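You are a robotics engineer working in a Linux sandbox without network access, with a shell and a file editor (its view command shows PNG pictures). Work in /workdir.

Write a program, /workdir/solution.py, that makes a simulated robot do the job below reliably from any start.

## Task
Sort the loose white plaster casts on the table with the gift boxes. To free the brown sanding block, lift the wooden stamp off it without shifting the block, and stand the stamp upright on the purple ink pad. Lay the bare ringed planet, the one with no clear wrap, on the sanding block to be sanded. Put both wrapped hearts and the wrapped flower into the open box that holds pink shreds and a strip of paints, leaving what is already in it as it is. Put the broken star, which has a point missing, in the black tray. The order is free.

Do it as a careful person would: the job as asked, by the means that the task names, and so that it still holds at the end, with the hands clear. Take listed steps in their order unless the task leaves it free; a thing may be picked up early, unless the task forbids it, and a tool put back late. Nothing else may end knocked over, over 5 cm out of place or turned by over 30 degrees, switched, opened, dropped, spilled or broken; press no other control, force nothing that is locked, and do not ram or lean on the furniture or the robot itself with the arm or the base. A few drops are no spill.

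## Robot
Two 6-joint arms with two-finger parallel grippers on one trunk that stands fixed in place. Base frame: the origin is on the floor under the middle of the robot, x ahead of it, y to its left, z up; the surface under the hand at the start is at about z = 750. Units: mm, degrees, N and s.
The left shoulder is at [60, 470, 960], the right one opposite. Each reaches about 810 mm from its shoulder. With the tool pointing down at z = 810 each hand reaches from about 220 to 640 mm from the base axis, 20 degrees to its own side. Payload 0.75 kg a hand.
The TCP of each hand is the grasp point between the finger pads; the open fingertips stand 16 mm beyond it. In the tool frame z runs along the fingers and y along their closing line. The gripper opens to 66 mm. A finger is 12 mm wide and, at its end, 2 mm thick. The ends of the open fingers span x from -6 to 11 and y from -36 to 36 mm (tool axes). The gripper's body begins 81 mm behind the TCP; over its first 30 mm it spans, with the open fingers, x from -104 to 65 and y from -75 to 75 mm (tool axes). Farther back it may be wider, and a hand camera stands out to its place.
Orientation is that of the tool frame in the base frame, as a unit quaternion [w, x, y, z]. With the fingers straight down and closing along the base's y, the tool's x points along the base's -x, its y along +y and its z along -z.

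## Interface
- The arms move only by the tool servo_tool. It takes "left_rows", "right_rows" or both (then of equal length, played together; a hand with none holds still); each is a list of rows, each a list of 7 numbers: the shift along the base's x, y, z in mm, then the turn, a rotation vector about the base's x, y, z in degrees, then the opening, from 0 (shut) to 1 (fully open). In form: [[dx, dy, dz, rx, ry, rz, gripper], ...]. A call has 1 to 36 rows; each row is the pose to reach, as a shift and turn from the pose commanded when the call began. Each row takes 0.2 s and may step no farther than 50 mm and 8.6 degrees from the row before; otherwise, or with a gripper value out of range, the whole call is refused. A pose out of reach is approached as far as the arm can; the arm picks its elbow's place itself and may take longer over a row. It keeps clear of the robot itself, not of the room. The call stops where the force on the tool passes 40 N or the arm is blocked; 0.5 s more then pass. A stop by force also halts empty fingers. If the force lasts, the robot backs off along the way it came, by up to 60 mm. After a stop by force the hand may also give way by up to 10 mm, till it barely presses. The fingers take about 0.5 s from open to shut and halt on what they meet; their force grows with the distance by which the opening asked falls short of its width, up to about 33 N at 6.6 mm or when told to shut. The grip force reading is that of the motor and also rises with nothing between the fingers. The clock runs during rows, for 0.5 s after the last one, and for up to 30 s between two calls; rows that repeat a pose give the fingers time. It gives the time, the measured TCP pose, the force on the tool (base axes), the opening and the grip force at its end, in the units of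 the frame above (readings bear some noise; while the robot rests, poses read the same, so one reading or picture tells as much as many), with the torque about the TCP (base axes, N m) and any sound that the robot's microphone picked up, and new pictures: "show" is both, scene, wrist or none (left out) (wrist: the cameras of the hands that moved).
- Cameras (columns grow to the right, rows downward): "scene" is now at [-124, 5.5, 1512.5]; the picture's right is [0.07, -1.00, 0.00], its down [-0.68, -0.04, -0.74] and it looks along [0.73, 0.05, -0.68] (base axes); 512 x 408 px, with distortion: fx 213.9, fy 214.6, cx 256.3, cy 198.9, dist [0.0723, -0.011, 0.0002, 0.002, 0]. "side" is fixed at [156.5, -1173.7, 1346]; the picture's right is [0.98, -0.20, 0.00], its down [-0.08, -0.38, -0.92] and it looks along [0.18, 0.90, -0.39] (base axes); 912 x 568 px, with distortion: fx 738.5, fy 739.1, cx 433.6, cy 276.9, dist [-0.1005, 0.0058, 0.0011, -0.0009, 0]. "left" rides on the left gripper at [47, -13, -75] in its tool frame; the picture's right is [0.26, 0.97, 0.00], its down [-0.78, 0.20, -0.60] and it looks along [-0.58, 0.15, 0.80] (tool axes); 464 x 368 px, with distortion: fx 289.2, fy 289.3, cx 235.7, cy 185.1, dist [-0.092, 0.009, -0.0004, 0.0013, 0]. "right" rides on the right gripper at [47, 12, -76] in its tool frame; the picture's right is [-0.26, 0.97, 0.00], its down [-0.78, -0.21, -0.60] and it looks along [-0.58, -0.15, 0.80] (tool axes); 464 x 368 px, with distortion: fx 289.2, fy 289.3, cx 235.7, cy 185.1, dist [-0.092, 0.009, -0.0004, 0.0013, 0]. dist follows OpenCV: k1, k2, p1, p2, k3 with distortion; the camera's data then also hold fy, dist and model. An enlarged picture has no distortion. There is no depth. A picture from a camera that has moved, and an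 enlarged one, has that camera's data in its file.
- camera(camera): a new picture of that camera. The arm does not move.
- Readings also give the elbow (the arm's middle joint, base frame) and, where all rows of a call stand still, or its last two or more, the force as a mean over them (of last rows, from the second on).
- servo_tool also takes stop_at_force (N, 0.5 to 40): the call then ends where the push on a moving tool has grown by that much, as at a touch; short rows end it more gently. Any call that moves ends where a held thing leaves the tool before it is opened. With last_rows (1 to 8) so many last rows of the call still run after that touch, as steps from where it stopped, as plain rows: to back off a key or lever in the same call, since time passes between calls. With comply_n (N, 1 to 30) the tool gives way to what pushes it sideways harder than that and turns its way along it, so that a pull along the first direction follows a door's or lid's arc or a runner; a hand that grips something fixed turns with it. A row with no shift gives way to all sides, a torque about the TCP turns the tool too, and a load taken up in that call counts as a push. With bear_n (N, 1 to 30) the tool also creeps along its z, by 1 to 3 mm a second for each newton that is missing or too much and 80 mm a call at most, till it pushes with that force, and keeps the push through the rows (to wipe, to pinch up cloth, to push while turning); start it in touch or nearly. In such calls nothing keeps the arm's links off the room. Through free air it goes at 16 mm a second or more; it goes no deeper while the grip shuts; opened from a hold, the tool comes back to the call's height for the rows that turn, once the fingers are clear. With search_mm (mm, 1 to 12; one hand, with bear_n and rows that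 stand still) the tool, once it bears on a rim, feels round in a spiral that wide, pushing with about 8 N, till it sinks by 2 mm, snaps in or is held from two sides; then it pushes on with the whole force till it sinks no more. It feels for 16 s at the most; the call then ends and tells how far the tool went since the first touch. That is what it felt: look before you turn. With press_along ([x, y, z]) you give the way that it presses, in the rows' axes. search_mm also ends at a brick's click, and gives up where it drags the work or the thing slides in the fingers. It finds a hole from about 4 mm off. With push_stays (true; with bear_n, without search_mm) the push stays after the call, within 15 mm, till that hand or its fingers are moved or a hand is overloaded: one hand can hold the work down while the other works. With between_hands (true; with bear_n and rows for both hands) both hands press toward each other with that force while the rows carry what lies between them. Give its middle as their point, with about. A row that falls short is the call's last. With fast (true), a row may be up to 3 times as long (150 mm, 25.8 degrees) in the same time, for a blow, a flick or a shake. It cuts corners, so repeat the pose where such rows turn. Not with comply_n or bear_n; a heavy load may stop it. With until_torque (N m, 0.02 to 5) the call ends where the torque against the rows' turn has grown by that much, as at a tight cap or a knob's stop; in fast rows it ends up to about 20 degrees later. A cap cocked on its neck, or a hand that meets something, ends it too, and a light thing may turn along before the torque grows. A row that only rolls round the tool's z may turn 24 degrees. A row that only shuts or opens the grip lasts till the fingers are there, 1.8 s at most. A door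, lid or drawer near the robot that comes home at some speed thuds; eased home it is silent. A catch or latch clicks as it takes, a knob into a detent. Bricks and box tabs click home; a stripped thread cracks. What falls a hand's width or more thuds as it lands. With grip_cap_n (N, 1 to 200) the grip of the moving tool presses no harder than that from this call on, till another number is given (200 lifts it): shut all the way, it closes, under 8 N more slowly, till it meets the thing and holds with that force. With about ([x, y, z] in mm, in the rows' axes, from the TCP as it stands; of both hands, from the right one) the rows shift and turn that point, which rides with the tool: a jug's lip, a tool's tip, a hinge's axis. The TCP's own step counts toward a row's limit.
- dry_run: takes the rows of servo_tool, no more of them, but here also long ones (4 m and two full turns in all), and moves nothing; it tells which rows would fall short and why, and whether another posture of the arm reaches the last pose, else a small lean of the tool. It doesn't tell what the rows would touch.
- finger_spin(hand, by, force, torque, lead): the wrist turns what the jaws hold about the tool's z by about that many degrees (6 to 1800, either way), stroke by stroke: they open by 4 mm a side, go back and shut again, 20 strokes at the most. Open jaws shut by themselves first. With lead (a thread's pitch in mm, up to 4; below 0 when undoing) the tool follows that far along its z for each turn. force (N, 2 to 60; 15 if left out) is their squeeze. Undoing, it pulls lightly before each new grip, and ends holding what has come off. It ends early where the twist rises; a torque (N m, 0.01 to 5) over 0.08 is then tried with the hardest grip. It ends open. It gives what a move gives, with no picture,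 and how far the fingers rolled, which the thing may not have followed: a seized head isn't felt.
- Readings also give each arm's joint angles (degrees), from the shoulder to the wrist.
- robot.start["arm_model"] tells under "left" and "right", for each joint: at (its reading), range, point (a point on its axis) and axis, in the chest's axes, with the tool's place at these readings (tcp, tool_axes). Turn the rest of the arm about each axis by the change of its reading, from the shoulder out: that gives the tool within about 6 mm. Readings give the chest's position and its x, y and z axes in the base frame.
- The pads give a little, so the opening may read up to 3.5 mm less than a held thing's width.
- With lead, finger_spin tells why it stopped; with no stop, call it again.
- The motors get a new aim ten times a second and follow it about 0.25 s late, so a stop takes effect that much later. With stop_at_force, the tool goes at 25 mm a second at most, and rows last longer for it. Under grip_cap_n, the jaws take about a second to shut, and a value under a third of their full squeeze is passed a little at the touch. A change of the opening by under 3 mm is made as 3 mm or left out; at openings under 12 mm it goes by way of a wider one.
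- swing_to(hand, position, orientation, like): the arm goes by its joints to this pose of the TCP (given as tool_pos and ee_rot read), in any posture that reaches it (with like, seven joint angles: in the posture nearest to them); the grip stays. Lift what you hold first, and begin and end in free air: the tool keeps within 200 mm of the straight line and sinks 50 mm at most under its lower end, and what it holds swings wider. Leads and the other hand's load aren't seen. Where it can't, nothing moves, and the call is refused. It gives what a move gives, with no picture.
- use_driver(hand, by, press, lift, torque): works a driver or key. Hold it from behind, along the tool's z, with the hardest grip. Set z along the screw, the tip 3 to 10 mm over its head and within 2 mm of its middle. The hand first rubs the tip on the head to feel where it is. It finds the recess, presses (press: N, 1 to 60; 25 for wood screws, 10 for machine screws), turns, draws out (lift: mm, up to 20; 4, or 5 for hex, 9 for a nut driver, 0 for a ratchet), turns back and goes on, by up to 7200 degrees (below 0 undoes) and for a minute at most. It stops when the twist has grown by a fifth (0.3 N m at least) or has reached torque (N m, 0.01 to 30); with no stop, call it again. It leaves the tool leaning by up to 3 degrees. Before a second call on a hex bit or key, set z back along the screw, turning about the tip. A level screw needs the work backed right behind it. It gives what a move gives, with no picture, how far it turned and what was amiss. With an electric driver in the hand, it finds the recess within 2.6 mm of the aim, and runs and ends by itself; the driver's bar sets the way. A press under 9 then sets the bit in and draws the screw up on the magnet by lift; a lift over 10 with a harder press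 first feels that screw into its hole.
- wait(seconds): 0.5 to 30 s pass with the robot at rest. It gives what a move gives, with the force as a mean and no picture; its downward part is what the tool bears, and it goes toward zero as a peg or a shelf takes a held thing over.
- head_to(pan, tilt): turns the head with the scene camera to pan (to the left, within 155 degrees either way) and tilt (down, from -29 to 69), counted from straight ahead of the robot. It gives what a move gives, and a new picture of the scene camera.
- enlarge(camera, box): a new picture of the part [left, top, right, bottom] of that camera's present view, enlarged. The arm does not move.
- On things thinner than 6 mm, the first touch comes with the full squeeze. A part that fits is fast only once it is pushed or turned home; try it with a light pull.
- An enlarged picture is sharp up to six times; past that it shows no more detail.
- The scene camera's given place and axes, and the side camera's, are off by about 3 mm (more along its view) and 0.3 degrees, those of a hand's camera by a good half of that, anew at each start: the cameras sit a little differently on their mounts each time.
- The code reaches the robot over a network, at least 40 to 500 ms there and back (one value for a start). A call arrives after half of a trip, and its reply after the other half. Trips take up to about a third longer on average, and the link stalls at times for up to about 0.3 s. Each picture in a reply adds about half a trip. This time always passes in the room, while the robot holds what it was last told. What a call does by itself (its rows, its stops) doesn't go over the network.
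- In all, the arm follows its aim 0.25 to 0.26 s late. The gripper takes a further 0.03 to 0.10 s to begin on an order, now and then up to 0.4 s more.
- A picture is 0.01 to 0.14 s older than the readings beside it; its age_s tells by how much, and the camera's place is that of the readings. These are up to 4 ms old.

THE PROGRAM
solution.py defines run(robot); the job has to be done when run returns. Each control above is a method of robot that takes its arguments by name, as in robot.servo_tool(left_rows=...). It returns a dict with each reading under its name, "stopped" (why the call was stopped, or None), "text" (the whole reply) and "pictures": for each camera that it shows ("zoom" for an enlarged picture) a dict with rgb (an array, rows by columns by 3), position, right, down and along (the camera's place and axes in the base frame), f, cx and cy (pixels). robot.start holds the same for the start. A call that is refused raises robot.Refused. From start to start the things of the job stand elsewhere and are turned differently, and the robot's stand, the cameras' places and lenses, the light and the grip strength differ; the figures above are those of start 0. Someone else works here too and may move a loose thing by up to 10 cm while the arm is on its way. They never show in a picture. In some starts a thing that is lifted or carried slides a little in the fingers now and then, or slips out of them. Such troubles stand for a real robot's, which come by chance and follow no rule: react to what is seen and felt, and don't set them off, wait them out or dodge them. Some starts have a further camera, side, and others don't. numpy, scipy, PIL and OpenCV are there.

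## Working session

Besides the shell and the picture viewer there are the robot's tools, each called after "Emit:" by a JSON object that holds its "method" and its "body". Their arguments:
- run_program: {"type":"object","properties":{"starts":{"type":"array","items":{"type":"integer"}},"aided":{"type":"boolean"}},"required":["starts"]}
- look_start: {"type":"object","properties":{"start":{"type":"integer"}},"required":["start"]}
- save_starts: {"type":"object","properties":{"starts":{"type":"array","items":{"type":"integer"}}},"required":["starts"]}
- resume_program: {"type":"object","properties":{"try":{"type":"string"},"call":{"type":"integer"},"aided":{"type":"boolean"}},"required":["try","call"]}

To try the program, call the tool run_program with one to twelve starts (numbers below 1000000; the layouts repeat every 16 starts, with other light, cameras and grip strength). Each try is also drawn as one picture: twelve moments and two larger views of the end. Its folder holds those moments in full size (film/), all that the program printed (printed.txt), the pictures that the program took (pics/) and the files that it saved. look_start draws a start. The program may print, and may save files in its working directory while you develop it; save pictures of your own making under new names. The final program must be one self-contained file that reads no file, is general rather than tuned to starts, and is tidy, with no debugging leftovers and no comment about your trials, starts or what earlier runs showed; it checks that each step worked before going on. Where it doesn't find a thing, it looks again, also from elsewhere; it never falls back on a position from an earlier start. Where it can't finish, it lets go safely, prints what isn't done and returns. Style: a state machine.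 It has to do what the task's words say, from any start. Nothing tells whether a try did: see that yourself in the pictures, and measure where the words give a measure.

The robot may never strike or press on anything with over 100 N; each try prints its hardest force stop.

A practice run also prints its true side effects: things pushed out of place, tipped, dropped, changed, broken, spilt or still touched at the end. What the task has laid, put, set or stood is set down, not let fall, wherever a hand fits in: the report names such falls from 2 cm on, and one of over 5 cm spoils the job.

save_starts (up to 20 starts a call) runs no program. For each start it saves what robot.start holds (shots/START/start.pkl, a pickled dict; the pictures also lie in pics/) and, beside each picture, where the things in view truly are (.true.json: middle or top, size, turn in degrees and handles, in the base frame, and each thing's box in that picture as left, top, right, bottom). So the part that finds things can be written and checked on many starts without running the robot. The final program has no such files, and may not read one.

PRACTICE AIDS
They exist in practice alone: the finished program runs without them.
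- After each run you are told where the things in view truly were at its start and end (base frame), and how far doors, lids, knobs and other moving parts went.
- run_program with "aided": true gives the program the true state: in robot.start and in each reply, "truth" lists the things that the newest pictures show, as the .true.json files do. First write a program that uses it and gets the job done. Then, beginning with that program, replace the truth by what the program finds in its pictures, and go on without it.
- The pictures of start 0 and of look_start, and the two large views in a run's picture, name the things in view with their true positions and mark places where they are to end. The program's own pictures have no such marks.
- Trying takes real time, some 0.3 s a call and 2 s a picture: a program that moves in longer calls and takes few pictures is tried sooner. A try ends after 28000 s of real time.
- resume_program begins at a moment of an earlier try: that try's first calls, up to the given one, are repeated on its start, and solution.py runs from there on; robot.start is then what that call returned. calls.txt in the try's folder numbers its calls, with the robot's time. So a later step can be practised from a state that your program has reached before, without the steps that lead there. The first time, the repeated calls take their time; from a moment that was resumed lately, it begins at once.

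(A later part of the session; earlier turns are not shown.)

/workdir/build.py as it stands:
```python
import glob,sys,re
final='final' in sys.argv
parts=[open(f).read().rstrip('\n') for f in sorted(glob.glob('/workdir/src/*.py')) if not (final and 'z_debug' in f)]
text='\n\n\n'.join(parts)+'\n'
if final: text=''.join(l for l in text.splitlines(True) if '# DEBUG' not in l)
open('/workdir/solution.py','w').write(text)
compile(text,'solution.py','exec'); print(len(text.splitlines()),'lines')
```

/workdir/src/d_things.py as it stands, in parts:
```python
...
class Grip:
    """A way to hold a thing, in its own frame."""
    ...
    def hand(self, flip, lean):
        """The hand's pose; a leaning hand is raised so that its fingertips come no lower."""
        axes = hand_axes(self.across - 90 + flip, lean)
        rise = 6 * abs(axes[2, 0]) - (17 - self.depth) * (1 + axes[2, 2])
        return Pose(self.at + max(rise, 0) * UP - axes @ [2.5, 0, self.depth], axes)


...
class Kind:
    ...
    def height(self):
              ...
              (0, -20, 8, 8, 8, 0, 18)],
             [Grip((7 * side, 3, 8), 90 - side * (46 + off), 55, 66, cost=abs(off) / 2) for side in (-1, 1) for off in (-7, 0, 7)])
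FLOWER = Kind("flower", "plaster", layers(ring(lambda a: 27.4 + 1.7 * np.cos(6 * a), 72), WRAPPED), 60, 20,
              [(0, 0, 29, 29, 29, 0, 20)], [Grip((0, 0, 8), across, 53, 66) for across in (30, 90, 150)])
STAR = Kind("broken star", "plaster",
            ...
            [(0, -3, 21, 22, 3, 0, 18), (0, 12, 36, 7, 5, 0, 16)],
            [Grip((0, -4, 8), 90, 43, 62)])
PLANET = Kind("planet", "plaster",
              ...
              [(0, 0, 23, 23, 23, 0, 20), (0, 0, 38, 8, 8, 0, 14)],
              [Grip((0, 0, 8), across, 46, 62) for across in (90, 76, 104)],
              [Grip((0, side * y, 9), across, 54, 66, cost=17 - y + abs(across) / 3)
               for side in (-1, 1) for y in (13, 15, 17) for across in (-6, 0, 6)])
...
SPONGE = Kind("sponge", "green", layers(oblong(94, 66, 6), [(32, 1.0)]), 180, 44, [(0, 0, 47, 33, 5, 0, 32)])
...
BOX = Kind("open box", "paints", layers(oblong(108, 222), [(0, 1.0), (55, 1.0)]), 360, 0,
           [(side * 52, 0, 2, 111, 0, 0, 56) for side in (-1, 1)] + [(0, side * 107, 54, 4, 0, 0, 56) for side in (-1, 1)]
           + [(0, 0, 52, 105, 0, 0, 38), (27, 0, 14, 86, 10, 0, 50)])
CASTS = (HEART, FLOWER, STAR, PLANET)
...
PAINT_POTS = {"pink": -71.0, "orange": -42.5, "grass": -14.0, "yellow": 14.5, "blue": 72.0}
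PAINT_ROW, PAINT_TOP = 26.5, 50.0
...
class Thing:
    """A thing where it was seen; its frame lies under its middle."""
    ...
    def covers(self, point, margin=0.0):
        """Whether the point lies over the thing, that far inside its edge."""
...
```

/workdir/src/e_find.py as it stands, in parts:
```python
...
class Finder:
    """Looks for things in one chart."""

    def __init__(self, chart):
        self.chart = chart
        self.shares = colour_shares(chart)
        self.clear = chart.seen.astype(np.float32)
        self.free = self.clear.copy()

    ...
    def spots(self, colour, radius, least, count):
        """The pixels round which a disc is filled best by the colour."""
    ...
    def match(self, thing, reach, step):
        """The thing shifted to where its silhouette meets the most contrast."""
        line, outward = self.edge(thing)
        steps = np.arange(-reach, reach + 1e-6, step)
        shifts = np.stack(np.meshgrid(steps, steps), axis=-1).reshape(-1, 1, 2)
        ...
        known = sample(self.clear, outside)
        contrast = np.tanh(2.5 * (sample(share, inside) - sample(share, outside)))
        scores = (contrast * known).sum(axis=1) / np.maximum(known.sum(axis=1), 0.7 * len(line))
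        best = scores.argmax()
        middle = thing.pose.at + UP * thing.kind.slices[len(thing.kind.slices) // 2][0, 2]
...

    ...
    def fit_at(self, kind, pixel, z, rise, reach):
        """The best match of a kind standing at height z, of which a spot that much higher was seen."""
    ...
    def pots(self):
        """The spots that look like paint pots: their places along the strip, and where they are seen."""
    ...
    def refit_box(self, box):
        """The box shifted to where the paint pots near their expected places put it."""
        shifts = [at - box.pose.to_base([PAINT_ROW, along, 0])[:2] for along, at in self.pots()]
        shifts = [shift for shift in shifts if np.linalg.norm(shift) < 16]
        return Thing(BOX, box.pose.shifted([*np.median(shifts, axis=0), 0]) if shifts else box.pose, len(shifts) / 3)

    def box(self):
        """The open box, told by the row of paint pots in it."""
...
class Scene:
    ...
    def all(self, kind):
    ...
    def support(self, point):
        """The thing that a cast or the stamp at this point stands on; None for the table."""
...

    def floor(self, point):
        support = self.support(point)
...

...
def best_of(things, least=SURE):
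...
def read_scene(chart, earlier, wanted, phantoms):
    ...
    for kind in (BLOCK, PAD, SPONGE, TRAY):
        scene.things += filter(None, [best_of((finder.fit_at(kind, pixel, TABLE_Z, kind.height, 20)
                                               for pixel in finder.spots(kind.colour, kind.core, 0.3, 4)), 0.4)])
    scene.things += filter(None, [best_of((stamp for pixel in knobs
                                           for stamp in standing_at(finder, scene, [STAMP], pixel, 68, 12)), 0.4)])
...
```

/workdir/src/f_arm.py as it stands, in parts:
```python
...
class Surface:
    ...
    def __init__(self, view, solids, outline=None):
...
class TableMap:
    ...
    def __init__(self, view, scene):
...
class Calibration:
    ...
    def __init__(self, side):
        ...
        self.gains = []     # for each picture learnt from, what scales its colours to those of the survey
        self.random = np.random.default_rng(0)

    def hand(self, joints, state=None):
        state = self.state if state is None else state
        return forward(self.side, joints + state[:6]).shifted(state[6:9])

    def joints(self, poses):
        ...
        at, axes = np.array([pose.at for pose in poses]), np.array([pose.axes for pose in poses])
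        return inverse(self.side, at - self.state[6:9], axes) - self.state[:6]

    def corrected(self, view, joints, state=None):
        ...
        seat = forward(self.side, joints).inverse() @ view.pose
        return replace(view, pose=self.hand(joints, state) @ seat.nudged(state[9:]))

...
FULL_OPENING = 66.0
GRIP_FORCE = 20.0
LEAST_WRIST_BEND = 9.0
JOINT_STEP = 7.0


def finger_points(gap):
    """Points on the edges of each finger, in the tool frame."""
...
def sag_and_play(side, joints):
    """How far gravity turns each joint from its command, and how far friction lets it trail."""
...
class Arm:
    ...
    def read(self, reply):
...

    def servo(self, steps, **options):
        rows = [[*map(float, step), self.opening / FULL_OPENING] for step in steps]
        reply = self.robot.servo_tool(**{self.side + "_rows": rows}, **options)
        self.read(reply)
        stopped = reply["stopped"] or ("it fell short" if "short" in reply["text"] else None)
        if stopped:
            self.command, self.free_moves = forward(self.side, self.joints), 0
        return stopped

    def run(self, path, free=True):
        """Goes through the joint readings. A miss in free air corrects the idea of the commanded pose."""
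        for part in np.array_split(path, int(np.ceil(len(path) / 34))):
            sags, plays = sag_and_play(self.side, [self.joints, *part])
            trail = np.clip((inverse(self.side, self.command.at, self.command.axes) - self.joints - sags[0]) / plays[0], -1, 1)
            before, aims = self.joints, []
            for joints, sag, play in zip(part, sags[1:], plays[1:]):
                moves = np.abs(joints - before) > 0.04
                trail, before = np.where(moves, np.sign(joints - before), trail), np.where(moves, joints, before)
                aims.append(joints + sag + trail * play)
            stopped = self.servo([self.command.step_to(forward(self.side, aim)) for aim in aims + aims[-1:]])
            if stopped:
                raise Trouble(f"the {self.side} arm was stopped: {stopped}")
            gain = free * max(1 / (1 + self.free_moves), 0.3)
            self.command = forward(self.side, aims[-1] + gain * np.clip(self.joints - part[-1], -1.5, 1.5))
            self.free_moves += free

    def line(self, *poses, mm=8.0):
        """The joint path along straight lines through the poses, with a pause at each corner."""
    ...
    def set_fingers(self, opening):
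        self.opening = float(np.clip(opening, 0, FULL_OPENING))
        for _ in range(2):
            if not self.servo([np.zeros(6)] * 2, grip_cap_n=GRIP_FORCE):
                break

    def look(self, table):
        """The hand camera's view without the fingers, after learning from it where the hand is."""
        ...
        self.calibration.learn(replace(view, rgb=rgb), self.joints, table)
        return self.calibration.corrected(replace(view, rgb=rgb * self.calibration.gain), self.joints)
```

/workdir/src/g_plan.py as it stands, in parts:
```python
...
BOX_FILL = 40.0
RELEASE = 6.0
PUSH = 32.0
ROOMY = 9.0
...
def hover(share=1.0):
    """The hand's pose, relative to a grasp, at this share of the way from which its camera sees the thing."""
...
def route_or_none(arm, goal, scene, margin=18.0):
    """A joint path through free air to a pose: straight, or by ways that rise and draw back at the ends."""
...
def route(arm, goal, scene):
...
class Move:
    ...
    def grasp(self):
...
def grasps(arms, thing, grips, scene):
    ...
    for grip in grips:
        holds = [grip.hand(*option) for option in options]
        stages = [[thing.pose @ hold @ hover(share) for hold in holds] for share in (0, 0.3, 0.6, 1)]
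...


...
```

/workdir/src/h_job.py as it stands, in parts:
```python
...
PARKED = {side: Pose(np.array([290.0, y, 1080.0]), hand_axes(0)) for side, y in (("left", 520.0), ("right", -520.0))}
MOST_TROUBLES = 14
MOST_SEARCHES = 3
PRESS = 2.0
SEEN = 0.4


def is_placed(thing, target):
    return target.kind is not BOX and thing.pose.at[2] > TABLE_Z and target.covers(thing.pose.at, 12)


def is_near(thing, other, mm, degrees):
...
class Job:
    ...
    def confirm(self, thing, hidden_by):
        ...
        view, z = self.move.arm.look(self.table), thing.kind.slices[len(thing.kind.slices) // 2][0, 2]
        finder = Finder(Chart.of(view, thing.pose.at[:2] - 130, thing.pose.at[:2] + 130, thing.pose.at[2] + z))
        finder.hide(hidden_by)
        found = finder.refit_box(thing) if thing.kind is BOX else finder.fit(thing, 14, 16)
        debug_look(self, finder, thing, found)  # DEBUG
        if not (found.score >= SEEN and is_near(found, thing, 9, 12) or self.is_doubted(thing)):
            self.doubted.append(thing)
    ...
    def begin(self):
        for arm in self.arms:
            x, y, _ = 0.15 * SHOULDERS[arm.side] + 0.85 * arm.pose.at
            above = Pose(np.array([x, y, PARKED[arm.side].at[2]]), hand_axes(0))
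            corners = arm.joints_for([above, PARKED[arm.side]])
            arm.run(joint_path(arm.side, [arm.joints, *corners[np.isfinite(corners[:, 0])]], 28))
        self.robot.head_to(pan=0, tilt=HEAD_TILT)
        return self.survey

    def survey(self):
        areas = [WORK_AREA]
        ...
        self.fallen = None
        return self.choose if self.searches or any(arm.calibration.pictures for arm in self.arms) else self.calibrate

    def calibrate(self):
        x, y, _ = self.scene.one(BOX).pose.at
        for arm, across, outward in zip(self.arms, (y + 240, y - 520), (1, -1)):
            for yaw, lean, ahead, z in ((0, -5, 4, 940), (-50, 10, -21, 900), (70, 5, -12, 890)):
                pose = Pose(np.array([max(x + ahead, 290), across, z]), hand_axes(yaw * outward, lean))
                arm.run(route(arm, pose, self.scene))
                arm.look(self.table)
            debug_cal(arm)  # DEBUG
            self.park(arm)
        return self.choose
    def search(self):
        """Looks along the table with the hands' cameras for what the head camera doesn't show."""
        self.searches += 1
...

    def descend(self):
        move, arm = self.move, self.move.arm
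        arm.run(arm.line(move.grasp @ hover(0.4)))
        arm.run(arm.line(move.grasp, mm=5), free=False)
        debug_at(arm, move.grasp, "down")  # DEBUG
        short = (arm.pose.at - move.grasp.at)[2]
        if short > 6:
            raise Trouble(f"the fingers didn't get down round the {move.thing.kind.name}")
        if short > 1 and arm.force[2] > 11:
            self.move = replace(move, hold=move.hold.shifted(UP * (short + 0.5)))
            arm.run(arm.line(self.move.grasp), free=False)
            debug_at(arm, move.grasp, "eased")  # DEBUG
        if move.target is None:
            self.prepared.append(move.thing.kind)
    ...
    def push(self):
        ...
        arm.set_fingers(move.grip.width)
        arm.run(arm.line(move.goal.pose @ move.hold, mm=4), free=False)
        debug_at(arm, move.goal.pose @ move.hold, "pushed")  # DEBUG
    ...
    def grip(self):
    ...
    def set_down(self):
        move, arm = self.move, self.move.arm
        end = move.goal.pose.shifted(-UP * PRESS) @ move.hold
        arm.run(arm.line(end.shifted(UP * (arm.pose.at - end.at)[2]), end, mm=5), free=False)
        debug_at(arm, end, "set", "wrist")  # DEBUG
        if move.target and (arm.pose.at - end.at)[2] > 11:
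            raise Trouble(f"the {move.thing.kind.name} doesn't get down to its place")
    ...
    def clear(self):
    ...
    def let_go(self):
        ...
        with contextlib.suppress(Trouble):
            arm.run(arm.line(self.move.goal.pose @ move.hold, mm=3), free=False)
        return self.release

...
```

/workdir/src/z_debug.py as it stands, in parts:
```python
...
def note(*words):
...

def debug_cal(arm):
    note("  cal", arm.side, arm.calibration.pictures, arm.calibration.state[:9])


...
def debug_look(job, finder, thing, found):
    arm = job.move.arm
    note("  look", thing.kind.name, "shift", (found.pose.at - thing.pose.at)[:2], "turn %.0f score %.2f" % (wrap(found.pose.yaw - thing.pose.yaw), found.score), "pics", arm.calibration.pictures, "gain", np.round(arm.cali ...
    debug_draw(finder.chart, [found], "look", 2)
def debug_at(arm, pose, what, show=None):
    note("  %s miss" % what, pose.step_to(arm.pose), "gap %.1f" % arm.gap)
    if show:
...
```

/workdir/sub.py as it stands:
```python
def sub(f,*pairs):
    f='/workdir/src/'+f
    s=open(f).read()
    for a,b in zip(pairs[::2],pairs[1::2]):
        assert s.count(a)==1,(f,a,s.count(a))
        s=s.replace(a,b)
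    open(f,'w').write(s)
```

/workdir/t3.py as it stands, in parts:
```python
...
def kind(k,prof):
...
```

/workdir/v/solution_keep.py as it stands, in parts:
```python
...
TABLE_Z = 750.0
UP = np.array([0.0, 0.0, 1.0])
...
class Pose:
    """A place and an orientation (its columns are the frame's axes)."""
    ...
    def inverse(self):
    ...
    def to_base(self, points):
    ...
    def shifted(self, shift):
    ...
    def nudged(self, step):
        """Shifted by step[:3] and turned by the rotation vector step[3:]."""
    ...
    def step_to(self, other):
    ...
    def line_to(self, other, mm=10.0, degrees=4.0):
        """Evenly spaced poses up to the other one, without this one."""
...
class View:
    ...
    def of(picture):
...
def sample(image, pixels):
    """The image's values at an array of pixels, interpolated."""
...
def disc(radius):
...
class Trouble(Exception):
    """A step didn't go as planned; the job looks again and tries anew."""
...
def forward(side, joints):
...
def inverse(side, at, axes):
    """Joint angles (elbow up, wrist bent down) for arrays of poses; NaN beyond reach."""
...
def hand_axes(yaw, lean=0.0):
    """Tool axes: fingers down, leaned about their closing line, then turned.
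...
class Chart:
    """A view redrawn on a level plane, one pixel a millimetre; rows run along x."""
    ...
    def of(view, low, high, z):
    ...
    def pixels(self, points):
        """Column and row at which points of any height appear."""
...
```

```bash
cd /workdir; python3 - <<'E'
from sub import sub
sub('f_arm.py',
'''        self.random = np.random.default_rng(0)

    def hand(self, joints, state=None):
        state = self.state if state is None else state
        return forward(self.side, joints + state[:6]).shifted(state[6:9])
''','''        self.low = 0.0      # how much lower than the pictures say the fingertips were felt to be
        self.random = np.random.default_rng(0)

    def hand(self, joints):
        return forward(self.side, joints + self.state[:6]).shifted(self.state[6:9] - self.low * UP)
''',
'inverse(self.side, at - self.state[6:9], axes)','inverse(self.side, at - self.state[6:9] + self.low * UP, axes)',
'''        return replace(view, pose=self.hand(joints, state) @ seat.nudged(state[9:]))''',
'''        return replace(view, pose=forward(self.side, joints + state[:6]).shifted(state[6:9]) @ seat.nudged(state[9:]))''',
'''JOINT_STEP = 7.0
''','''JOINT_STEP = 7.0
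MOST_ROWS = 36
FEEL_STEP = 2.0
''',
'''    def servo(self, steps, **options):
        rows = [[*map(float, step), self.opening / FULL_OPENING] for step in steps]
        reply = self.robot.servo_tool(**{self.side + "_rows": rows}, **options)
        self.read(reply)
        stopped = reply["stopped"] or ("it fell short" if "short" in reply["text"] else None)
        if stopped:
            self.command, self.free_moves = forward(self.side, self.joints), 0
        return stopped
''','''    def servo(self, commands, **options):
        """Commands the poses in turn, in steps that the robot takes, and rests at the last."""
        poses = [pose for a, b in zip([self.command] + commands, commands + commands[-1:]) for pose in a.line_to(b, 48, 8.2)]
        for first in range(0, len(poses), MOST_ROWS):
            part = poses[first:first + MOST_ROWS]
            rows = [[*map(float, self.command.step_to(pose)), self.opening / FULL_OPENING] for pose in part]
            reply = self.robot.servo_tool(**{self.side + "_rows": rows}, **options)
            self.read(reply)
            self.command = part[-1]
            stopped = reply["stopped"] or ("it fell short" if "short" in reply["text"] else None)
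            if stopped:
                self.command, self.free_moves = forward(self.side, self.joints), 0
                raise Trouble(f"the {self.side} arm was stopped: {stopped}")
''',
'''        for part in np.array_split(path, int(np.ceil(len(path) / 34))):
            sags, plays = sag_and_play(self.side, [self.joints, *part])
            trail = np.clip((inverse(self.side, self.command.at, self.command.axes) - self.joints - sags[0]) / plays[0], -1, 1)
            before, aims = self.joints, []
            for joints, sag, play in zip(part, sags[1:], plays[1:]):
                moves = np.abs(joints - before) > 0.04
                trail, before = np.where(moves, np.sign(joints - before), trail), np.where(moves, joints, before)
                aims.append(joints + sag + trail * play)
            stopped = self.servo([self.command.step_to(forward(self.side, aim)) for aim in aims + aims[-1:]])
            if stopped:
                raise Trouble(f"the {self.side} arm was stopped: {stopped}")
            gain = free * max(1 / (1 + self.free_moves), 0.3)
            self.command = forward(self.side, aims[-1] + gain * np.clip(self.joints - part[-1], -1.5, 1.5))
            self.free_moves += free
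''','''        sags, plays = sag_and_play(self.side, [self.joints, *path])
        lead = np.nan_to_num(inverse(self.side, self.command.at, self.command.axes) - self.joints - sags[0])
        trail, before, aims = np.clip(lead / plays[0], -1, 1), self.joints, []
        for joints, sag, play in zip(path, sags[1:], plays[1:]):
            moves = np.abs(joints - before) > 0.04
            trail, before = np.where(moves, np.sign(joints - before), trail), np.where(moves, joints, before)
            aims.append(joints + sag + trail * play)
        self.servo([forward(self.side, aim) for aim in aims])
        if free:
            self.free_moves += 1
            gain = max(1 / self.free_moves, 0.3)
            self.command = forward(self.side, aims[-1] + gain * np.clip(self.joints - path[-1], -1.5, 1.5))

    def feel_down(self, lowest):
        """Sinks in small steps till the hand bears on something, then eases off; tells whether it did above that height."""
        idle = 15.0
        for _ in range(14):
            if self.force[2] > max(idle + 5, 11):
                debug_feel(self, lowest, "touch")  # DEBUG
                self.run([self.joints], free=False)
                return True
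            if self.pose.at[2] < lowest + FEEL_STEP / 2:
                break
            idle = min(idle, self.force[2])
            debug_feel(self, lowest)  # DEBUG
            self.servo([self.command.shifted(-FEEL_STEP * UP)])
        debug_feel(self, lowest, "none")  # DEBUG
        return False
''',
'''        for _ in range(2):
            if not self.servo([np.zeros(6)] * 2, grip_cap_n=GRIP_FORCE):
                break
''','''        try:
            self.servo([self.command], grip_cap_n=GRIP_FORCE)
        except Trouble:     # a stop halts the fingers, too
            self.servo([self.command], grip_cap_n=GRIP_FORCE)
''',
'''        return self.calibration.corrected(replace(view, rgb=rgb * self.calibration.gain), self.joints)''',
'''        gain = np.median(self.calibration.gains or [1.0], axis=0)
        return self.calibration.corrected(replace(view, rgb=rgb * gain), self.joints)''')

sub('d_things.py',
'Grip((7 * side, 3, 8), 90','Grip((7 * side, 3, 5), 90',
'[Grip((0, 0, 8), across, 53, 66)','[Grip((0, 0, 5), across, 53, 66)',
'Grip((0, -4, 8), 90, 43, 62)','Grip((0, -4, 5), 90, 43, 62)',
'Grip((0, 0, 8), across, 46, 62)','Grip((0, 0, 5), across, 46, 62)',
'Grip((0, side * y, 9), across','Grip((0, side * y, 5), across',
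'''        """The hand's pose; a leaning hand is raised so that its fingertips come no lower."""''',
'''        """The hand's pose; at any lean its fingertips come equally low."""''',
'self.at + max(rise, 0) * UP','self.at + rise * UP')

sub('e_find.py',
'''    def __init__(self, chart):
        self.chart = chart
        self.shares''','''    def __init__(self, chart, least_shown=0.7):
        self.chart = chart
        self.least_shown = least_shown      # an outline of which a smaller share is in view scores less
        self.shares''',
'''np.maximum(known.sum(axis=1), 0.7 * len(line))
        best = scores.argmax()''','''np.maximum(known.sum(axis=1), self.least_shown * len(line))
        best = np.argmax(scores - 0.002 * np.linalg.norm(shifts[:, 0], axis=1))''',
'''        """The box shifted to where the paint pots near their expected places put it."""
        shifts = [at - box.pose.to_base([PAINT_ROW, along, 0])[:2] for along, at in self.pots()]
        shifts = [shift for shift in shifts if np.linalg.norm(shift) < 16]
        return Thing(BOX, box.pose.shifted([*np.median(shifts, axis=0), 0]) if shifts else box.pose, len(shifts) / 3)
''','''        """The box shifted to where its paint pots put it; it scores nothing if those that should show don't."""
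        expected = {along: box.pose.to_base([PAINT_ROW, along, PAINT_TOP]) for along in PAINT_POTS.values()}
        shifts = [at - expected[along][:2] for along, at in self.pots()]
        shifts = [shift for shift in shifts if np.linalg.norm(shift) < 20]
        if shifts:
            return Thing(BOX, box.pose.shifted([*np.median(shifts, axis=0), 0]))
        shown = sample(cv2.erode(self.clear, disc(14)), self.chart.pixels(list(expected.values())))
        return replace(box, score=float(shown.sum() < 1.5))
''')

sub('h_job.py',
'''MOST_TROUBLES = 14
MOST_SEARCHES = 3
PRESS = 2.0
SEEN = 0.4
''','''# Where each hand looks to learn its errors: x and y from the box, z, yaw and lean.
LOOKOUTS = {"left": ((4, 240, 940, 0, -5), (-21, 240, 900, -50, 10), (-12, 240, 890, 70, 5), (-20, 90, 950, 100, 0),
                     (-20, 50, 960, -90, 10)),
            "right": ((4, -520, 940, 0, -5), (-21, -520, 900, 50, 10), (-12, -520, 890, -70, 5), (-15, -220, 950, -80, 0),
                      (-15, -160, 930, -90, -15))}
MOST_TROUBLES = 14
MOST_SEARCHES = 3
SPONGE_DENT = 4.0
SEEN = 0.4
''',
'''    return target.kind is not BOX and thing.pose.at[2] > TABLE_Z and target.covers(thing.pose.at, 12)''',
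'''    return target.kind is not BOX and thing.pose.at[2] > TABLE_Z and target.covers(thing.pose.at, 16)''',
'''        finder = Finder(Chart.of(view, thing.pose.at[:2] - 130, thing.pose.at[:2] + 130, thing.pose.at[2] + z))
''','''        chart = Chart.of(view, thing.pose.at[:2] - 130, thing.pose.at[:2] + 130, thing.pose.at[2] + z)
        finder = Finder(chart, least_shown=0.7 if thing.kind.grips else 0.25)
''',
'is_near(found, thing, 9, 12)','is_near(found, thing, 13, 12)',
'any(arm.calibration.pictures for arm in self.arms)','any(arm.calibration.gains for arm in self.arms)',
'''        for arm, across, outward in zip(self.arms, (y + 240, y - 520), (1, -1)):
            for yaw, lean, ahead, z in ((0, -5, 4, 940), (-50, 10, -21, 900), (70, 5, -12, 890)):
                pose = Pose(np.array([max(x + ahead, 290), across, z]), hand_axes(yaw * outward, lean))
                arm.run(route(arm, pose, self.scene))
                arm.look(self.table)
            debug_cal(arm)  # DEBUG
''','''        for arm in self.arms:
            for ahead, across, z, yaw, lean in LOOKOUTS[arm.side]:
                pose = Pose(np.array([max(x + ahead, 280), y + across, z]), hand_axes(yaw, lean))
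                path = route_or_none(arm, pose, self.scene)
                if path is not None:
                    arm.run(path)
                    arm.look(self.table)
                    debug_cal(arm, across)  # DEBUG
''',
'''        arm.run(arm.line(move.grasp @ hover(0.4)))
        arm.run(arm.line(move.grasp, mm=5), free=False)
        debug_at(arm, move.grasp, "down")  # DEBUG
        short = (arm.pose.at - move.grasp.at)[2]
        if short > 6:
            raise Trouble(f"the fingers didn't get down round the {move.thing.kind.name}")
        if short > 1 and arm.force[2] > 11:
            self.move = replace(move, hold=move.hold.shifted(UP * (short + 0.5)))
            arm.run(arm.line(self.move.grasp), free=False)
            debug_at(arm, move.grasp, "eased")  # DEBUG
''','''        support = self.scene.support(move.thing.pose.at)
        soft = move.thing.kind in CASTS and support is not None and support.kind is SPONGE
        feels = move.thing.kind in CASTS and not soft
        if soft:
            self.move = move = replace(move, hold=move.hold.shifted(-SPONGE_DENT * UP))
        arm.run(arm.line(move.grasp @ hover(0.4)))
        arm.run(arm.line(move.grasp.shifted(3.5 * feels * UP), mm=5), free=False)
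        touched = feels and arm.feel_down(move.grasp.at[2] - 9)
        debug_at(arm, move.grasp, "down")  # DEBUG
        short = (arm.pose.at - move.grasp.at)[2]
        if short > 7:
            raise Trouble(f"the fingers didn't get down round the {move.thing.kind.name}")
        if touched:
            arm.calibration.low += short
''',
'''        """Looks along''','''        """Looks along''',
'''    def descend(self):
''','''    def descend(self):
        """A cast is held only near its foot, so the fingertips go down to what it lies on."""
''',
'arm.run(arm.line(move.goal.pose @ move.hold, mm=4), free=False)','arm.run(arm.line(move.goal.pose.shifted(3 * UP) @ move.hold, mm=4), free=False)',
'''        end = move.goal.pose.shifted(-UP * PRESS) @ move.hold
        arm.run(arm.line(end.shifted(UP * (arm.pose.at - end.at)[2]), end, mm=5), free=False)
        debug_at(arm, end, "set", "wrist")  # DEBUG
''','''        end = move.goal.pose @ move.hold
        arm.run(arm.line(end.shifted(UP * (arm.pose.at - end.at)[2]), end.shifted(7 * UP), mm=4), free=False)
        arm.feel_down(end.at[2] - 6)
        debug_at(arm, end, "set", "wrist")  # DEBUG
''',
'''            arm.run(arm.line(self.move.goal.pose @ move.hold, mm=3), free=False)
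''','''            arm.run(arm.line(self.move.goal.pose.shifted(3 * UP) @ move.hold, mm=3), free=False)
''')
sub('z_debug.py',
'''def debug_cal(arm):
    note("  cal", arm.side, arm.calibration.pictures, arm.calibration.state[:9])
''','''def debug_cal(arm, across):
    note("  cal", arm.side, across, len(arm.calibration.gains), getattr(arm.calibration, "last", None), arm.calibration.state[:9])


FELT = []


def debug_feel(arm, lowest, end=None):
    FELT.append("%.1f/%.0f" % (arm.pose.at[2] - lowest, arm.force[2]))
    if end:
        note("  feel", *FELT, end)
        FELT.clear()
''',
'"pics", arm.calibration.pictures, "gain", np.round(arm.calibration.gain * 100).astype(int),','"pics", len(arm.calibration.gains),',
'"gap %.1f" % arm.gap)','"gap %.1f f %.0f" % (arm.gap, arm.force[2]))')
E
grep -n "sunk" src/g_plan.py | head -3; python3 build.py; timeout 550 python3 t19.py 0 5 2>&1 | tail -20 | cut -c1-220
```

```text
52:def sunk(solids, z):
140:    solids, moves = sunk(scene.solids(without=thing) + ROBOT, thing.pose.at[2]), []
177:    at_ends = clearances([start @ move.hold, goal @ move.hold], points, sunk(solids, max(start.at[2], goal.at[2]))).min()
1639 lines
0 12s LEFT [] 
   heart l y-145 l-12 q5=64 room9 t-10 up24 bk40 q4=13>20,34 g63.0 cost30
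   PRE lanet r y-84 l-16 q5=33 room4 t0 PUSH q4=25>27,32 gNone cost21
   lower l y43 l36 q5=27 room23 t-50 up24 bk24 q4=128>70,31 g-63.0 cost38
   heart l y146 l-8 q5=19 room9 t-30 up24 bk40 q4=-10>-5,31 g0.0 cost44
5 17s LEFT [] 
   heart r y-135 l-20 q5=23 room11 t-20 up24 bk24 q4=-10>-16,68 g63.0 cost33
   PRE lanet r y-92 l-20 q5=25 room5 t0 PUSH q4=49>46,27 gNone cost21
   PRE heart l y-52 l36 q5=24 room13 t-30 up16 bk0 q4=-151>-89,33 gNone cost44
```

```bash
cd /workdir; python3 - <<'E'
from sub import sub
sub('h_job.py','''        support = self.scene.support(move.thing.pose.at)
        soft = move.thing.kind in CASTS and support is not None and support.kind is SPONGE
        feels = move.thing.kind in CASTS and not soft
        if soft:
            self.move = move = replace(move, hold=move.hold.shifted(-SPONGE_DENT * UP))
''','''        feels = move.thing.kind in CASTS and not self.scene.is_soft(move.thing.pose.at)
''','SPONGE_DENT = 4.0\n','')
sub('g_plan.py','RELEASE = 6.0\n','SPONGE_DENT = 4.0\nRELEASE = 6.0\n',
'''        holds = [grip.hand(*option) for option in options]''','''        holds = [grip.hand(*option).shifted(-SPONGE_DENT * scene.is_soft(thing.pose.at) * UP) for option in options]''')
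sub('e_find.py','''    def floor(self, point):''','''    def is_soft(self, point):
        return any(sponge.covers(point) for sponge in self.all(SPONGE))

    def floor(self, point):''',
'''        scene.things += filter(None, [best_of((finder.fit_at(kind, pixel, TABLE_Z, kind.height, 20)
                                               for pixel in finder.spots(kind.colour, kind.core, 0.3, 4)), 0.4)])
''','''        fits = [finder.fit_at(kind, pixel, TABLE_Z, kind.height, 20) for pixel in finder.spots(kind.colour, kind.core, 0.3, 4)]
        stayed = [finder.match(thing, 1.5, 0.5) for thing in (earlier.all(kind) if earlier else [])]
        scene.things += filter(None, [best_of(fits + [replace(thing, score=thing.score + 0.08) for thing in stayed], 0.4)])
''')
E
python3 build.py; cat t19.py | head -30; (timeout 550 python3 t19.py 1 2 3 4 6 7 8 > v/a.txt 2>&1 & timeout 550 python3 t19.py 9 10 11 12 13 14 15 > v/b.txt 2>&1; wait); cat v/a.txt v/b.txt | grep -v "PRE lanet" | cut -c1-150
```

```text
1639 lines
# offline: whole job planned on truth scenes with noise
from t15 import *
rng=np.random.default_rng(int(os.environ.get('SEED',0)))
def noisy(t):
    if t.kind in (BOX,): return t
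    return replace(t,pose=t.pose.nudged(np.r_[rng.normal(0,1.2,2),0,0,0,rng.normal(0,2.5)]))
for s in map(int,sys.argv[1:]):
    sc=scene_of(s); sc.things=[noisy(t) for t in sc.things]
    r=R(); r.start={}
    for side,y in (('left',520),('right',-520)): r.start.update({side+'_ee_rot':[0,0,1,0],side+'_tool_pos':[290,y,1080],side+'_finger_gap':66,side+'_force':[0,0,0]})
    job=Job(r); job.scene=sc; job.searches=9; o=[]; t0=time.time(); debug_move=lambda j:None
    while job.choose()==job.approach:
        m=job.move; o.append('%s%s %s'%('' if m.target else 'PRE ',m.thing.kind.name[-5:],desc(m)))
        if not m.target: job.prepared.append(m.thing.kind)
        if m.goal.slot is not None: job.boxed[m.goal.slot]=m.thing.kind; job.scene.things.remove(m.thing)
        else: job.scene=job.scene.replaced(m.thing,replace(m.thing,pose=m.goal.pose))
    print(s,'%.0fs'%(time.time()-t0),'LEFT',[t.kind.name for t,_ in job.errands()],'\n   '+'\n   '.join(x for x in o if os.environ.get('ALL') or 'PRE' in x or float(x.split('cost')[1])>28),flush=True)
1 8s LEFT [] 
   heart r y42 l24 q5=24 room8 t-80 up34 bk24 q4=-4>-23,83 g-63.0 cost40
   heart l y-40 l20 q5=11 room3 t30 up24 bk0 q4=-10>22,41 g0.0 cost35
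2 16s LEFT [] 
   heart l y-142 l-12 q5=74 room9 t-10 up34 bk40 q4=12>18,38 g63.0 cost32
   PRE heart l y68 l-16 q5=34 room4 t60 up16 bk0 q4=-28>-43,19 gNone cost42
   heart l y-151 l-4 q5=24 room10 t0 up24 bk40 q4=6>5,46 g0.0 cost29
3 8s LEFT [] 
   heart r y45 l24 q5=19 room7 t-20 up34 bk40 q4=5>-18,54 g63.0 cost39
4 11s LEFT [] 
   heart r y48 l24 q5=23 room7 t-70 up34 bk24 q4=2>-25,72 g-63.0 cost42
6 11s LEFT [] 
   heart l y-141 l-16 q5=73 room10 t-10 up34 bk40 q4=16>25,39 g63.0 cost32
   lower l y-151 l-8 q5=13 room4 t-50 up24 bk12 q4=7>8,40 g-63.0 cost42
   heart l y-125 l16 q5=31 room4 t-20 up24 bk40 q4=-30>-21,47 g0.0 cost39
7 14s LEFT [] 
   heart r y45 l24 q5=23 room6 t-80 up34 bk24 q4=-1>-23,81 g-63.0 cost41
   PRE heart l y-48 l40 q5=21 room25 t0 up16 bk0 q4=-137>-124,29 gNone cost30
8 10s LEFT [] 
   heart r y51 l28 q5=27 room10 t0 up34 bk24 q4=6>-3,38 g-63.0 cost44
9 17s LEFT [] 
   heart r y42 l24 q5=28 room8 t0 up24 bk12 q4=0>-7,39 g-63.0 cost41
   PRE heart l y129 l-24 q5=17 room10 t-30 up16 bk0 q4=-37>-42,33 gNone cost31
10 9s LEFT [] 
   heart l y-142 l-12 q5=81 room9 t-10 up34 bk40 q4=12>17,40 g63.0 cost35
   heart l y56 l20 q5=29 room9 t-30 up24 bk24 q4=40>27,46 g0.0 cost30
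11 12s LEFT [] 
   heart r y-135 l-20 q5=30 room10 t-70 up34 bk24 q4=-6>-19,84 g-63.0 cost38
12 17s LEFT [] 
   heart r y-132 l-24 q5=21 room10 t-70 up34 bk24 q4=-14>-23,81 g-63.0 cost41
   PRE heart l y119 l-32 q5=24 room17 t0 up16 bk0 q4=-122>-110,27 gNone cost30
13 17s LEFT [] 
   heart l y-142 l-16 q5=83 room10 t-10 up34 bk40 q4=16>24,40 g63.0 cost35
   PRE heart l y131 l-36 q5=24 room18 t0 up16 bk0 q4=-108>-91,31 gNone cost25
14 17s LEFT [] 
   heart l y-147 l-12 q5=60 room10 t-10 up34 bk40 q4=13>22,31 g63.0 cost32
   PRE lower l y-43 l20 q5=23 room12 t-30 up16 bk0 q4=-55>-37,33 gNone cost27
   lower l y-133 l-8 q5=15 room11 t-50 up24 bk24 q4=18>10,38 g-63.0 cost30
15 15s LEFT [] 
   heart l y-141 l-12 q5=83 room7 t-10 up34 bk40 q4=12>17,41 g63.0 cost41
   PRE heart l y-44 l40 q5=28 room22 t0 up16 bk0 q4=-125>-104,33 gNone cost26
```

Emit:
{"method": "run_program", "body": {"starts": [8,9,10,11], "aided": true}}

```text
start 8: the program ran to its end; ended at 434 s after 249 calls; force stops 0; side effects: none; picture: runs/016_start8/film.png
truly, at the start (base frame, mm): stamp middle [464.0, -220.0, 820.0], turned -90.0 degrees; ink pad middle [460.0, -126.0, 757.0], turned 0.0 degrees; wrapped plaster heart middle [434.0, 344.0, 760.0], turned 175.0 degrees; sample box top [432.0, 129.0, 753.0], turned -88.0 degrees; wrapped plaster flower middle [465.0, 439.0, 760.0], turned -36.0 degrees; wrapped plaster heart middle [463.0, -40.0, 793.0], turned -90.0 degrees; plaster planet middle [465.0, -300.0, 761.0], turned 0.0 degrees; sanding block middle [465.0, -220.0, 766.0], turned -90.0 degrees; broken plaster star middle [461.0, -501.0, 759.0], turned 117.0 degrees; black tray top [580.0, -370.0, 754.0], turned -89.0 degrees; sample box tuck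 flap middle [526.0, 132.0, 928.0], turned to 59.0 degrees (shut 0.0, open 90.0); sample box lid middle [506.0, 131.0, 855.0], turned to 115.0 degrees (shut 0.0, open 150.0); orange paint pot lid middle [460.0, 88.0, 797.0], turned to -0.0 degrees (shut 0.0, open 160.0); pink paint pot lid middle [460.0, 59.0, 797.0], turned to -0.0 degrees (shut 0.0, open 160.0); green paint pot lid middle [459.0, 116.0, 797.0], turned to -0.0 degrees (shut 0.0, open 160.0); wrapped plaster star middle [427.0, 70.0, 779.0], turned -52.0 degrees
truly, at the end (base frame, mm): stamp middle [465.0, -126.0, 803.0], turned 175.0 degrees; ink pad middle [461.0, -126.0, 757.0], turned 0.0 degrees; wrapped plaster heart middle [415.0, 113.0, 801.0], turned 103.0 degrees; sample box top [431.0, 125.0, 753.0], turned -88.0 degrees; wrapped plaster flower middle [413.0, 188.0, 799.0], turned -37.0 degrees; wrapped plaster heart middle [410.0, 54.0, 799.0], turned -86.0 degrees; plaster planet middle [469.0, -207.0, 790.0], turned -77.0 degrees; sanding block middle [473.0, -219.0, 766.0], turned -91.0 degrees; broken plaster star middle [582.0, -369.0, 764.0], turned 147.0 degrees; black tray top [576.0, -377.0, 754.0], turned -89.0 degrees; gift box lid middle [623.0, 535.0, 965.0], turned to -0.0 degrees (shut 0.0, open 150.0); gift box middle [623.0, 551.0, 948.0], turned -1.0 degrees; gift box lid middle [642.0, 452.0, 965.0], turned to -0.0 degrees (shut 0.0, open 150.0); gift box middle [642.0, 436.0, 948.0], turned 180.0 degrees; gift box lid middle [642.0, 548.0, 909.0], turned to -0.0 degrees (shut 0.0, open 150.0); card offcut middle [500.0, -500.0, 751.0], turned -90.0 degrees
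truly, parts that move: sample box tuck flap turns from 0 (shut) to 90 (open) degrees: 59 at the start, 59 to 59 on the way, 59 at the end; sample box lid turns from 0 (shut) to 150 (open) degrees: 115 at the start, 115 to 116.3 on the way, 116.3 at the end; orange paint pot lid turns from 0 (shut) to 160 (open) degrees: -0 at the start, -0 to -0 on the way, -0 at the end; pink paint pot lid turns from 0 (shut) to 160 (open) degrees: -0 at the start, -0 to -0 on the way, -0 at the end; green paint pot lid turns from 0 (shut) to 160 (open) degrees: -0 at the start, -0 to -0 on the way, -0 at the end; gift box lid turns from 0 (shut) to 150 (open) degrees: -0 at the start, -0 to -0 on the way, -0 at the end; gift box lid turns from 0 (shut) to 150 (open) degrees: -0 at the start, -0 to -0 on the way, -0 at the end; gift box lid turns from 0 (shut) to 150 (open) degrees: -0 at the start, -0 to -0 on the way, -0 at the end
Trouble in 'aim': the heart isn't where it was
Trouble in 'aim': the broken star isn't where it was
finish: boxed {-63.0: 'heart', 63.0: 'flower', 0.0: 'heart'} troubles 2

start 9: the program ran to its end; ended at 138 s after 252 calls; force stops 0; side effects: none; picture: runs/016_start9/film.png
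truly, at the start (base frame, mm): stamp middle [464.0, -270.0, 820.0], turned -90.0 degrees; ink pad middle [460.0, -176.0, 757.0], turned 0.0 degrees; wrapped plaster heart middle [458.0, 250.0, 760.0], turned -179.0 degrees; sample box top [432.0, 79.0, 753.0], turned -88.0 degrees; wrapped plaster flower middle [454.0, 357.0, 760.0], turned -149.0 degrees; wrapped plaster heart middle [463.0, -90.0, 793.0], turned -90.0 degrees; plaster planet middle [465.0, -350.0, 761.0], turned 0.0 degrees; sanding block middle [465.0, -270.0, 766.0], turned -90.0 degrees; broken plaster star middle [432.0, -514.0, 759.0], turned 10.0 degrees; black tray top [584.0, -430.0, 754.0], turned 101.0 degrees; sample box tuck flap middle [526.0, 82.0, 928.0], turned to 59.0 degrees (shut 0.0, open 90.0); sample box lid middle [506.0, 81.0, 855.0], turned to 115.0 degrees (shut 0.0, open 150.0); paper shred middle [399.0, 117.0, 781.0], its own corners [[379.0, 184.0, 799.0], [422.0, 52.0, 775.0], [425.0, 55.0, 774.0], [384.0, 184.0, 799.0]], 100% lying open; green paint pot lid middle [459.0, 66.0, 797.0], turned to -0.0 degrees (shut 0.0, open 160.0); plaster rocket middle [421.0, 78.0, 781.0], turned -89.0 degrees; orange paint pot lid middle [459.0, 38.0, 797.0], turned to -0.0 degrees (shut 0.0, open 160.0)
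truly, at the end (base frame, mm): stamp middle [464.0, -270.0, 820.0], turned -90.0 degrees; ink pad middle [460.0, -176.0, 757.0], turned 0.0 degrees; wrapped plaster heart middle [458.0, 250.0, 760.0], turned -179.0 degrees; sample box top [432.0, 79.0, 753.0], turned -88.0 degrees; wrapped plaster flower middle [454.0, 357.0, 760.0], turned -149.0 degrees; wrapped plaster heart middle [463.0, -90.0, 793.0], turned -90.0 degrees; plaster planet middle [465.0, -350.0, 761.0], turned 0.0 degrees; sanding block middle [465.0, -270.0, 766.0], turned -90.0 degrees; broken plaster star middle [432.0, -514.0, 759.0], turned 10.0 degrees; black tray top [584.0, -430.0, 754.0], turned 101.0 degrees; gift box lid middle [623.0, 485.0, 965.0], turned to -0.0 degrees (shut 0.0, open 150.0); gift box middle [623.0, 501.0, 948.0], turned -1.0 degrees; gift box lid middle [642.0, 402.0, 965.0], turned to -0.0 degrees (shut 0.0, open 150.0); gift box lid middle [642.0, 498.0, 909.0], turned to -0.0 degrees (shut 0.0, open 150.0); card offcut middle [500.0, -550.0, 751.0], turned -90.0 degrees; gift box middle [642.0, 386.0, 948.0], turned 180.0 degrees
truly, parts that move: sample box tuck flap turns from 0 (shut) to 90 (open) degrees: 59 at the start, 59 to 59 on the way, 59 at the end; sample box lid turns from 0 (shut) to 150 (open) degrees: 115 at the start, 115 to 115 on the way, 115 at the end; green paint pot lid turns from 0 (shut) to 160 (open) degrees: -0 at the start, -0 to -0 on the way, -0 at the end; orange paint pot lid turns from 0 (shut) to 160 (open) degrees: -0 at the start, -0 to -0 on the way, -0 at the end; gift box lid turns from 0 (shut) to 150 (open) degrees: -0 at the start, -0 to -0 on the way, -0 at the end; gift box lid turns from 0 (shut) to 150 (open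) degrees: -0 at the start, -0 to -0 on the way, -0 at the end; gift box lid turns from 0 (shut) to 150 (open) degrees: -0 at the start, -0 to -0 on the way, -0 at the end; gift box lid turns from 0 (shut) to 150 (open) degrees: -0 at the start, -0 to -0 on the way, -0 at the end
Trouble in 'survey': the open box isn't in sight
Trouble in 'survey': the open box isn't in sight
Trouble in 'survey': the open box isn't in sight
Trouble in 'survey': the open box isn't in sight
Trouble in 'survey': the open box isn't in sight
Trouble in 'survey': the open box isn't in sight
Trouble in 'survey': the open box isn't in sight
Trouble in 'survey': the open box isn't in sight
Trouble in 'survey': the open box isn't in sight
Trouble in 'survey': the open box isn't in sight
Trouble in 'survey': the open box isn't in sight
Trouble in 'survey': the open box isn't in sight
Trouble in 'survey': the open box isn't in sight
Trouble in 'survey': the open box isn't in sight
Trouble in 'survey': the open box isn't in sight
Trouble in 'survey': the open box isn't in sight
Trouble in 'survey': the open box isn't in sight
Trouble in 'survey': the open box isn't in sight
Not done: the open box wasn't found, so nothing was moved.

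start 10: the program ran to its end; ended at 395 s after 231 calls; force stops 0; side effects: none; picture: runs/016_start10/film.png
truly, at the start (base frame, mm): stamp middle [414.0, -170.0, 820.0], turned -90.0 degrees; ink pad middle [410.0, -76.0, 757.0], turned 0.0 degrees; wrapped plaster heart middle [406.0, 460.0, 760.0], turned -73.0 degrees; sample box top [382.0, 179.0, 753.0], turned -88.0 degrees; wrapped plaster flower middle [405.0, 548.0, 760.0], turned -66.0 degrees; wrapped plaster heart middle [413.0, 10.0, 793.0], turned -90.0 degrees; plaster planet middle [415.0, -250.0, 761.0], turned 0.0 degrees; sanding block middle [415.0, -170.0, 766.0], turned -90.0 degrees; broken plaster star middle [401.0, -484.0, 759.0], turned -1.0 degrees; black tray top [562.0, -342.0, 754.0], turned 70.0 degrees; sample box tuck flap middle [476.0, 182.0, 928.0], turned to 59.0 degrees (shut 0.0, open 90.0); sample box lid middle [456.0, 181.0, 855.0], turned to 115.0 degrees (shut 0.0, open 150.0); orange paint pot lid middle [410.0, 138.0, 797.0], turned to -0.0 degrees (shut 0.0, open 160.0); green paint pot lid middle [409.0, 166.0, 797.0], turned to -0.0 degrees (shut 0.0, open 160.0); pink paint pot lid middle [410.0, 109.0, 797.0], turned to -0.0 degrees (shut 0.0, open 160.0); yellow paint pot lid middle [408.0, 195.0, 797.0], turned to -0.0 degrees (shut 0.0, open 160.0)
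truly, at the end (base frame, mm): stamp middle [411.0, -74.0, 803.0], turned -7.0 degrees; ink pad middle [411.0, -76.0, 757.0], turned 0.0 degrees; wrapped plaster heart middle [360.0, 169.0, 802.0], turned -105.0 degrees; wrapped plaster flower middle [361.0, 238.0, 799.0], turned -104.0 degrees; wrapped plaster heart middle [367.0, 106.0, 799.0], turned -90.0 degrees; plaster planet middle [418.0, -169.0, 790.0], turned -86.0 degrees; sanding block middle [423.0, -170.0, 766.0], turned -90.0 degrees; broken plaster star middle [561.0, -338.0, 764.0], turned -1.0 degrees; black tray top [564.0, -332.0, 754.0], turned 71.0 degrees; gift box lid middle [573.0, 585.0, 965.0], turned to -0.0 degrees (shut 0.0, open 150.0); gift box lid middle [592.0, 502.0, 965.0], turned to -0.0 degrees (shut 0.0, open 150.0); gift box middle [573.0, 601.0, 948.0], turned -1.0 degrees; gift box middle [592.0, 486.0, 948.0], turned 180.0 degrees; gift box lid middle [600.0, 479.0, 909.0], turned to -0.0 degrees (shut 0.0, open 150.0); gift box lid middle [593.0, 598.0, 909.0], turned to -0.0 degrees (shut 0.0, open 150.0); gift box middle [599.0, 495.0, 892.0], turned 2.0 degrees
truly, parts that move: sample box tuck flap turns from 0 (shut) to 90 (open) degrees: 59 at the start, 59 to 59 on the way, 59 at the end; sample box lid turns from 0 (shut) to 150 (open) degrees: 115 at the start, 115 to 115 on the way, 115 at the end; orange paint pot lid turns from 0 (shut) to 160 (open) degrees: -0 at the start, -0 to -0 on the way, -0 at the end; green paint pot lid turns from 0 (shut) to 160 (open) degrees: -0 at the start, -0 to -0 on the way, -0 at the end; pink paint pot lid turns from 0 (shut) to 160 (open) degrees: -0 at the start, -0 to -0 on the way, -0 at the end; yellow paint pot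 lid turns from 0 (shut) to 160 (open) degrees: -0 at the start, -0 to -0 on the way, -0 at the end; gift box lid turns from 0 (shut) to 150 (open) degrees: -0 at the start, -0 to -0 on the way, -0 at the end; gift box lid turns from 0 (shut) to 150 (open) degrees: -0 at the start, -0 to -0 on the way, -0 at the end
finish: boxed {-63.0: 'heart', 63.0: 'flower', 0.0: 'heart'} troubles 0

start 11: the program ran to its end; ended at 480 s after 265 calls; force stops 0; side effects: none; picture: runs/016_start11/film.png
truly, at the start (base frame, mm): stamp middle [364.0, -220.0, 820.0], turned -90.0 degrees; ink pad middle [360.0, -126.0, 757.0], turned 0.0 degrees; wrapped plaster heart middle [327.0, 310.0, 760.0], turned -57.0 degrees; sample box top [332.0, 129.0, 753.0], turned -88.0 degrees; wrapped plaster flower middle [336.0, 414.0, 760.0], turned -20.0 degrees; wrapped plaster heart middle [363.0, -40.0, 793.0], turned -90.0 degrees; plaster planet middle [365.0, -300.0, 761.0], turned 0.0 degrees; sanding block middle [365.0, -220.0, 766.0], turned -90.0 degrees; broken plaster star middle [440.0, -495.0, 759.0], turned 94.0 degrees; black tray top [480.0, -370.0, 754.0], turned -89.0 degrees; sample box tuck flap middle [426.0, 132.0, 928.0], turned to 59.0 degrees (shut 0.0, open 90.0); sample box lid middle [406.0, 131.0, 855.0], turned to 115.0 degrees (shut 0.0, open 150.0); gift box lid middle [546.0, -184.0, 909.0], turned to -0.0 degrees (shut 0.0, open 150.0); pink paint pot lid middle [360.0, 59.0, 797.0], turned to -0.0 degrees (shut 0.0, open 160.0); orange paint pot lid middle [360.0, 88.0, 797.0], turned to -0.0 degrees (shut 0.0, open 160.0); green paint pot lid middle [359.0, 116.0, 797.0], turned to -0.0 degrees (shut 0.0, open 160.0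)
truly, at the end (base frame, mm): stamp middle [358.0, -120.0, 803.0], turned -5.0 degrees; ink pad middle [362.0, -119.0, 757.0], turned 2.0 degrees; wrapped plaster heart middle [319.0, 125.0, 804.0], turned 52.0 degrees; wrapped plaster flower middle [296.0, 198.0, 790.0], turned -85.0 degrees; wrapped plaster heart middle [316.0, 74.0, 799.0], turned -158.0 degrees; plaster planet middle [372.0, -215.0, 791.0], turned -125.0 degrees; sanding block middle [373.0, -210.0, 766.0], turned -89.0 degrees; broken plaster star middle [487.0, -359.0, 764.0], turned 142.0 degrees; black tray top [486.0, -362.0, 754.0], turned -89.0 degrees; gift box lid middle [523.0, 535.0, 965.0], turned to -0.0 degrees (shut 0.0, open 150.0); gift box middle [523.0, 551.0, 948.0], turned -1.0 degrees; gift box lid middle [542.0, 452.0, 965.0], turned to -0.0 degrees (shut 0.0, open 150.0); gift box middle [542.0, 436.0, 948.0], turned 180.0 degrees; gift box lid middle [542.0, 548.0, 909.0], turned to -0.0 degrees (shut 0.0, open 150.0); gift box middle [542.0, 564.0, 892.0], turned 1.0 degrees; gift box lid middle [550.0, 429.0, 909.0], turned to -0.0 degrees (shut 0.0, open 150.0)
truly, parts that move: sample box tuck flap turns from 0 (shut) to 90 (open) degrees: 59 at the start, 59 to 59 on the way, 59 at the end; sample box lid turns from 0 (shut) to 150 (open) degrees: 115 at the start, 115 to 115 on the way, 115 at the end; gift box lid turns from 0 (shut) to 150 (open) degrees: -0 at the start, -0 to -0 on the way, -0 at the end; pink paint pot lid turns from 0 (shut) to 160 (open) degrees: -0 at the start, -0 to -0 on the way, -0 at the end; orange paint pot lid turns from 0 (shut) to 160 (open) degrees: -0 at the start, -0 to -0 on the way, -0 at the end; green paint pot lid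 turns from 0 (shut) to 160 (open) degrees: -0 at the start, -0 to -0 on the way, -0 at the end; gift box lid turns from 0 (shut) to 150 (open) degrees: -0 at the start, -0 to -0 on the way, -0 at the end; gift box lid turns from 0 (shut) to 150 (open) degrees: -0 at the start, -0 to -0 on the way, -0 at the end
Trouble in 'descend': the fingers didn't get down round the planet
Trouble in 'descend': the fingers didn't get down round the planet
Trouble in 'descend': the fingers didn't get down round the planet
finish: boxed {-63.0: 'heart', 63.0: 'flower', 0.0: 'heart'} troubles 3
```

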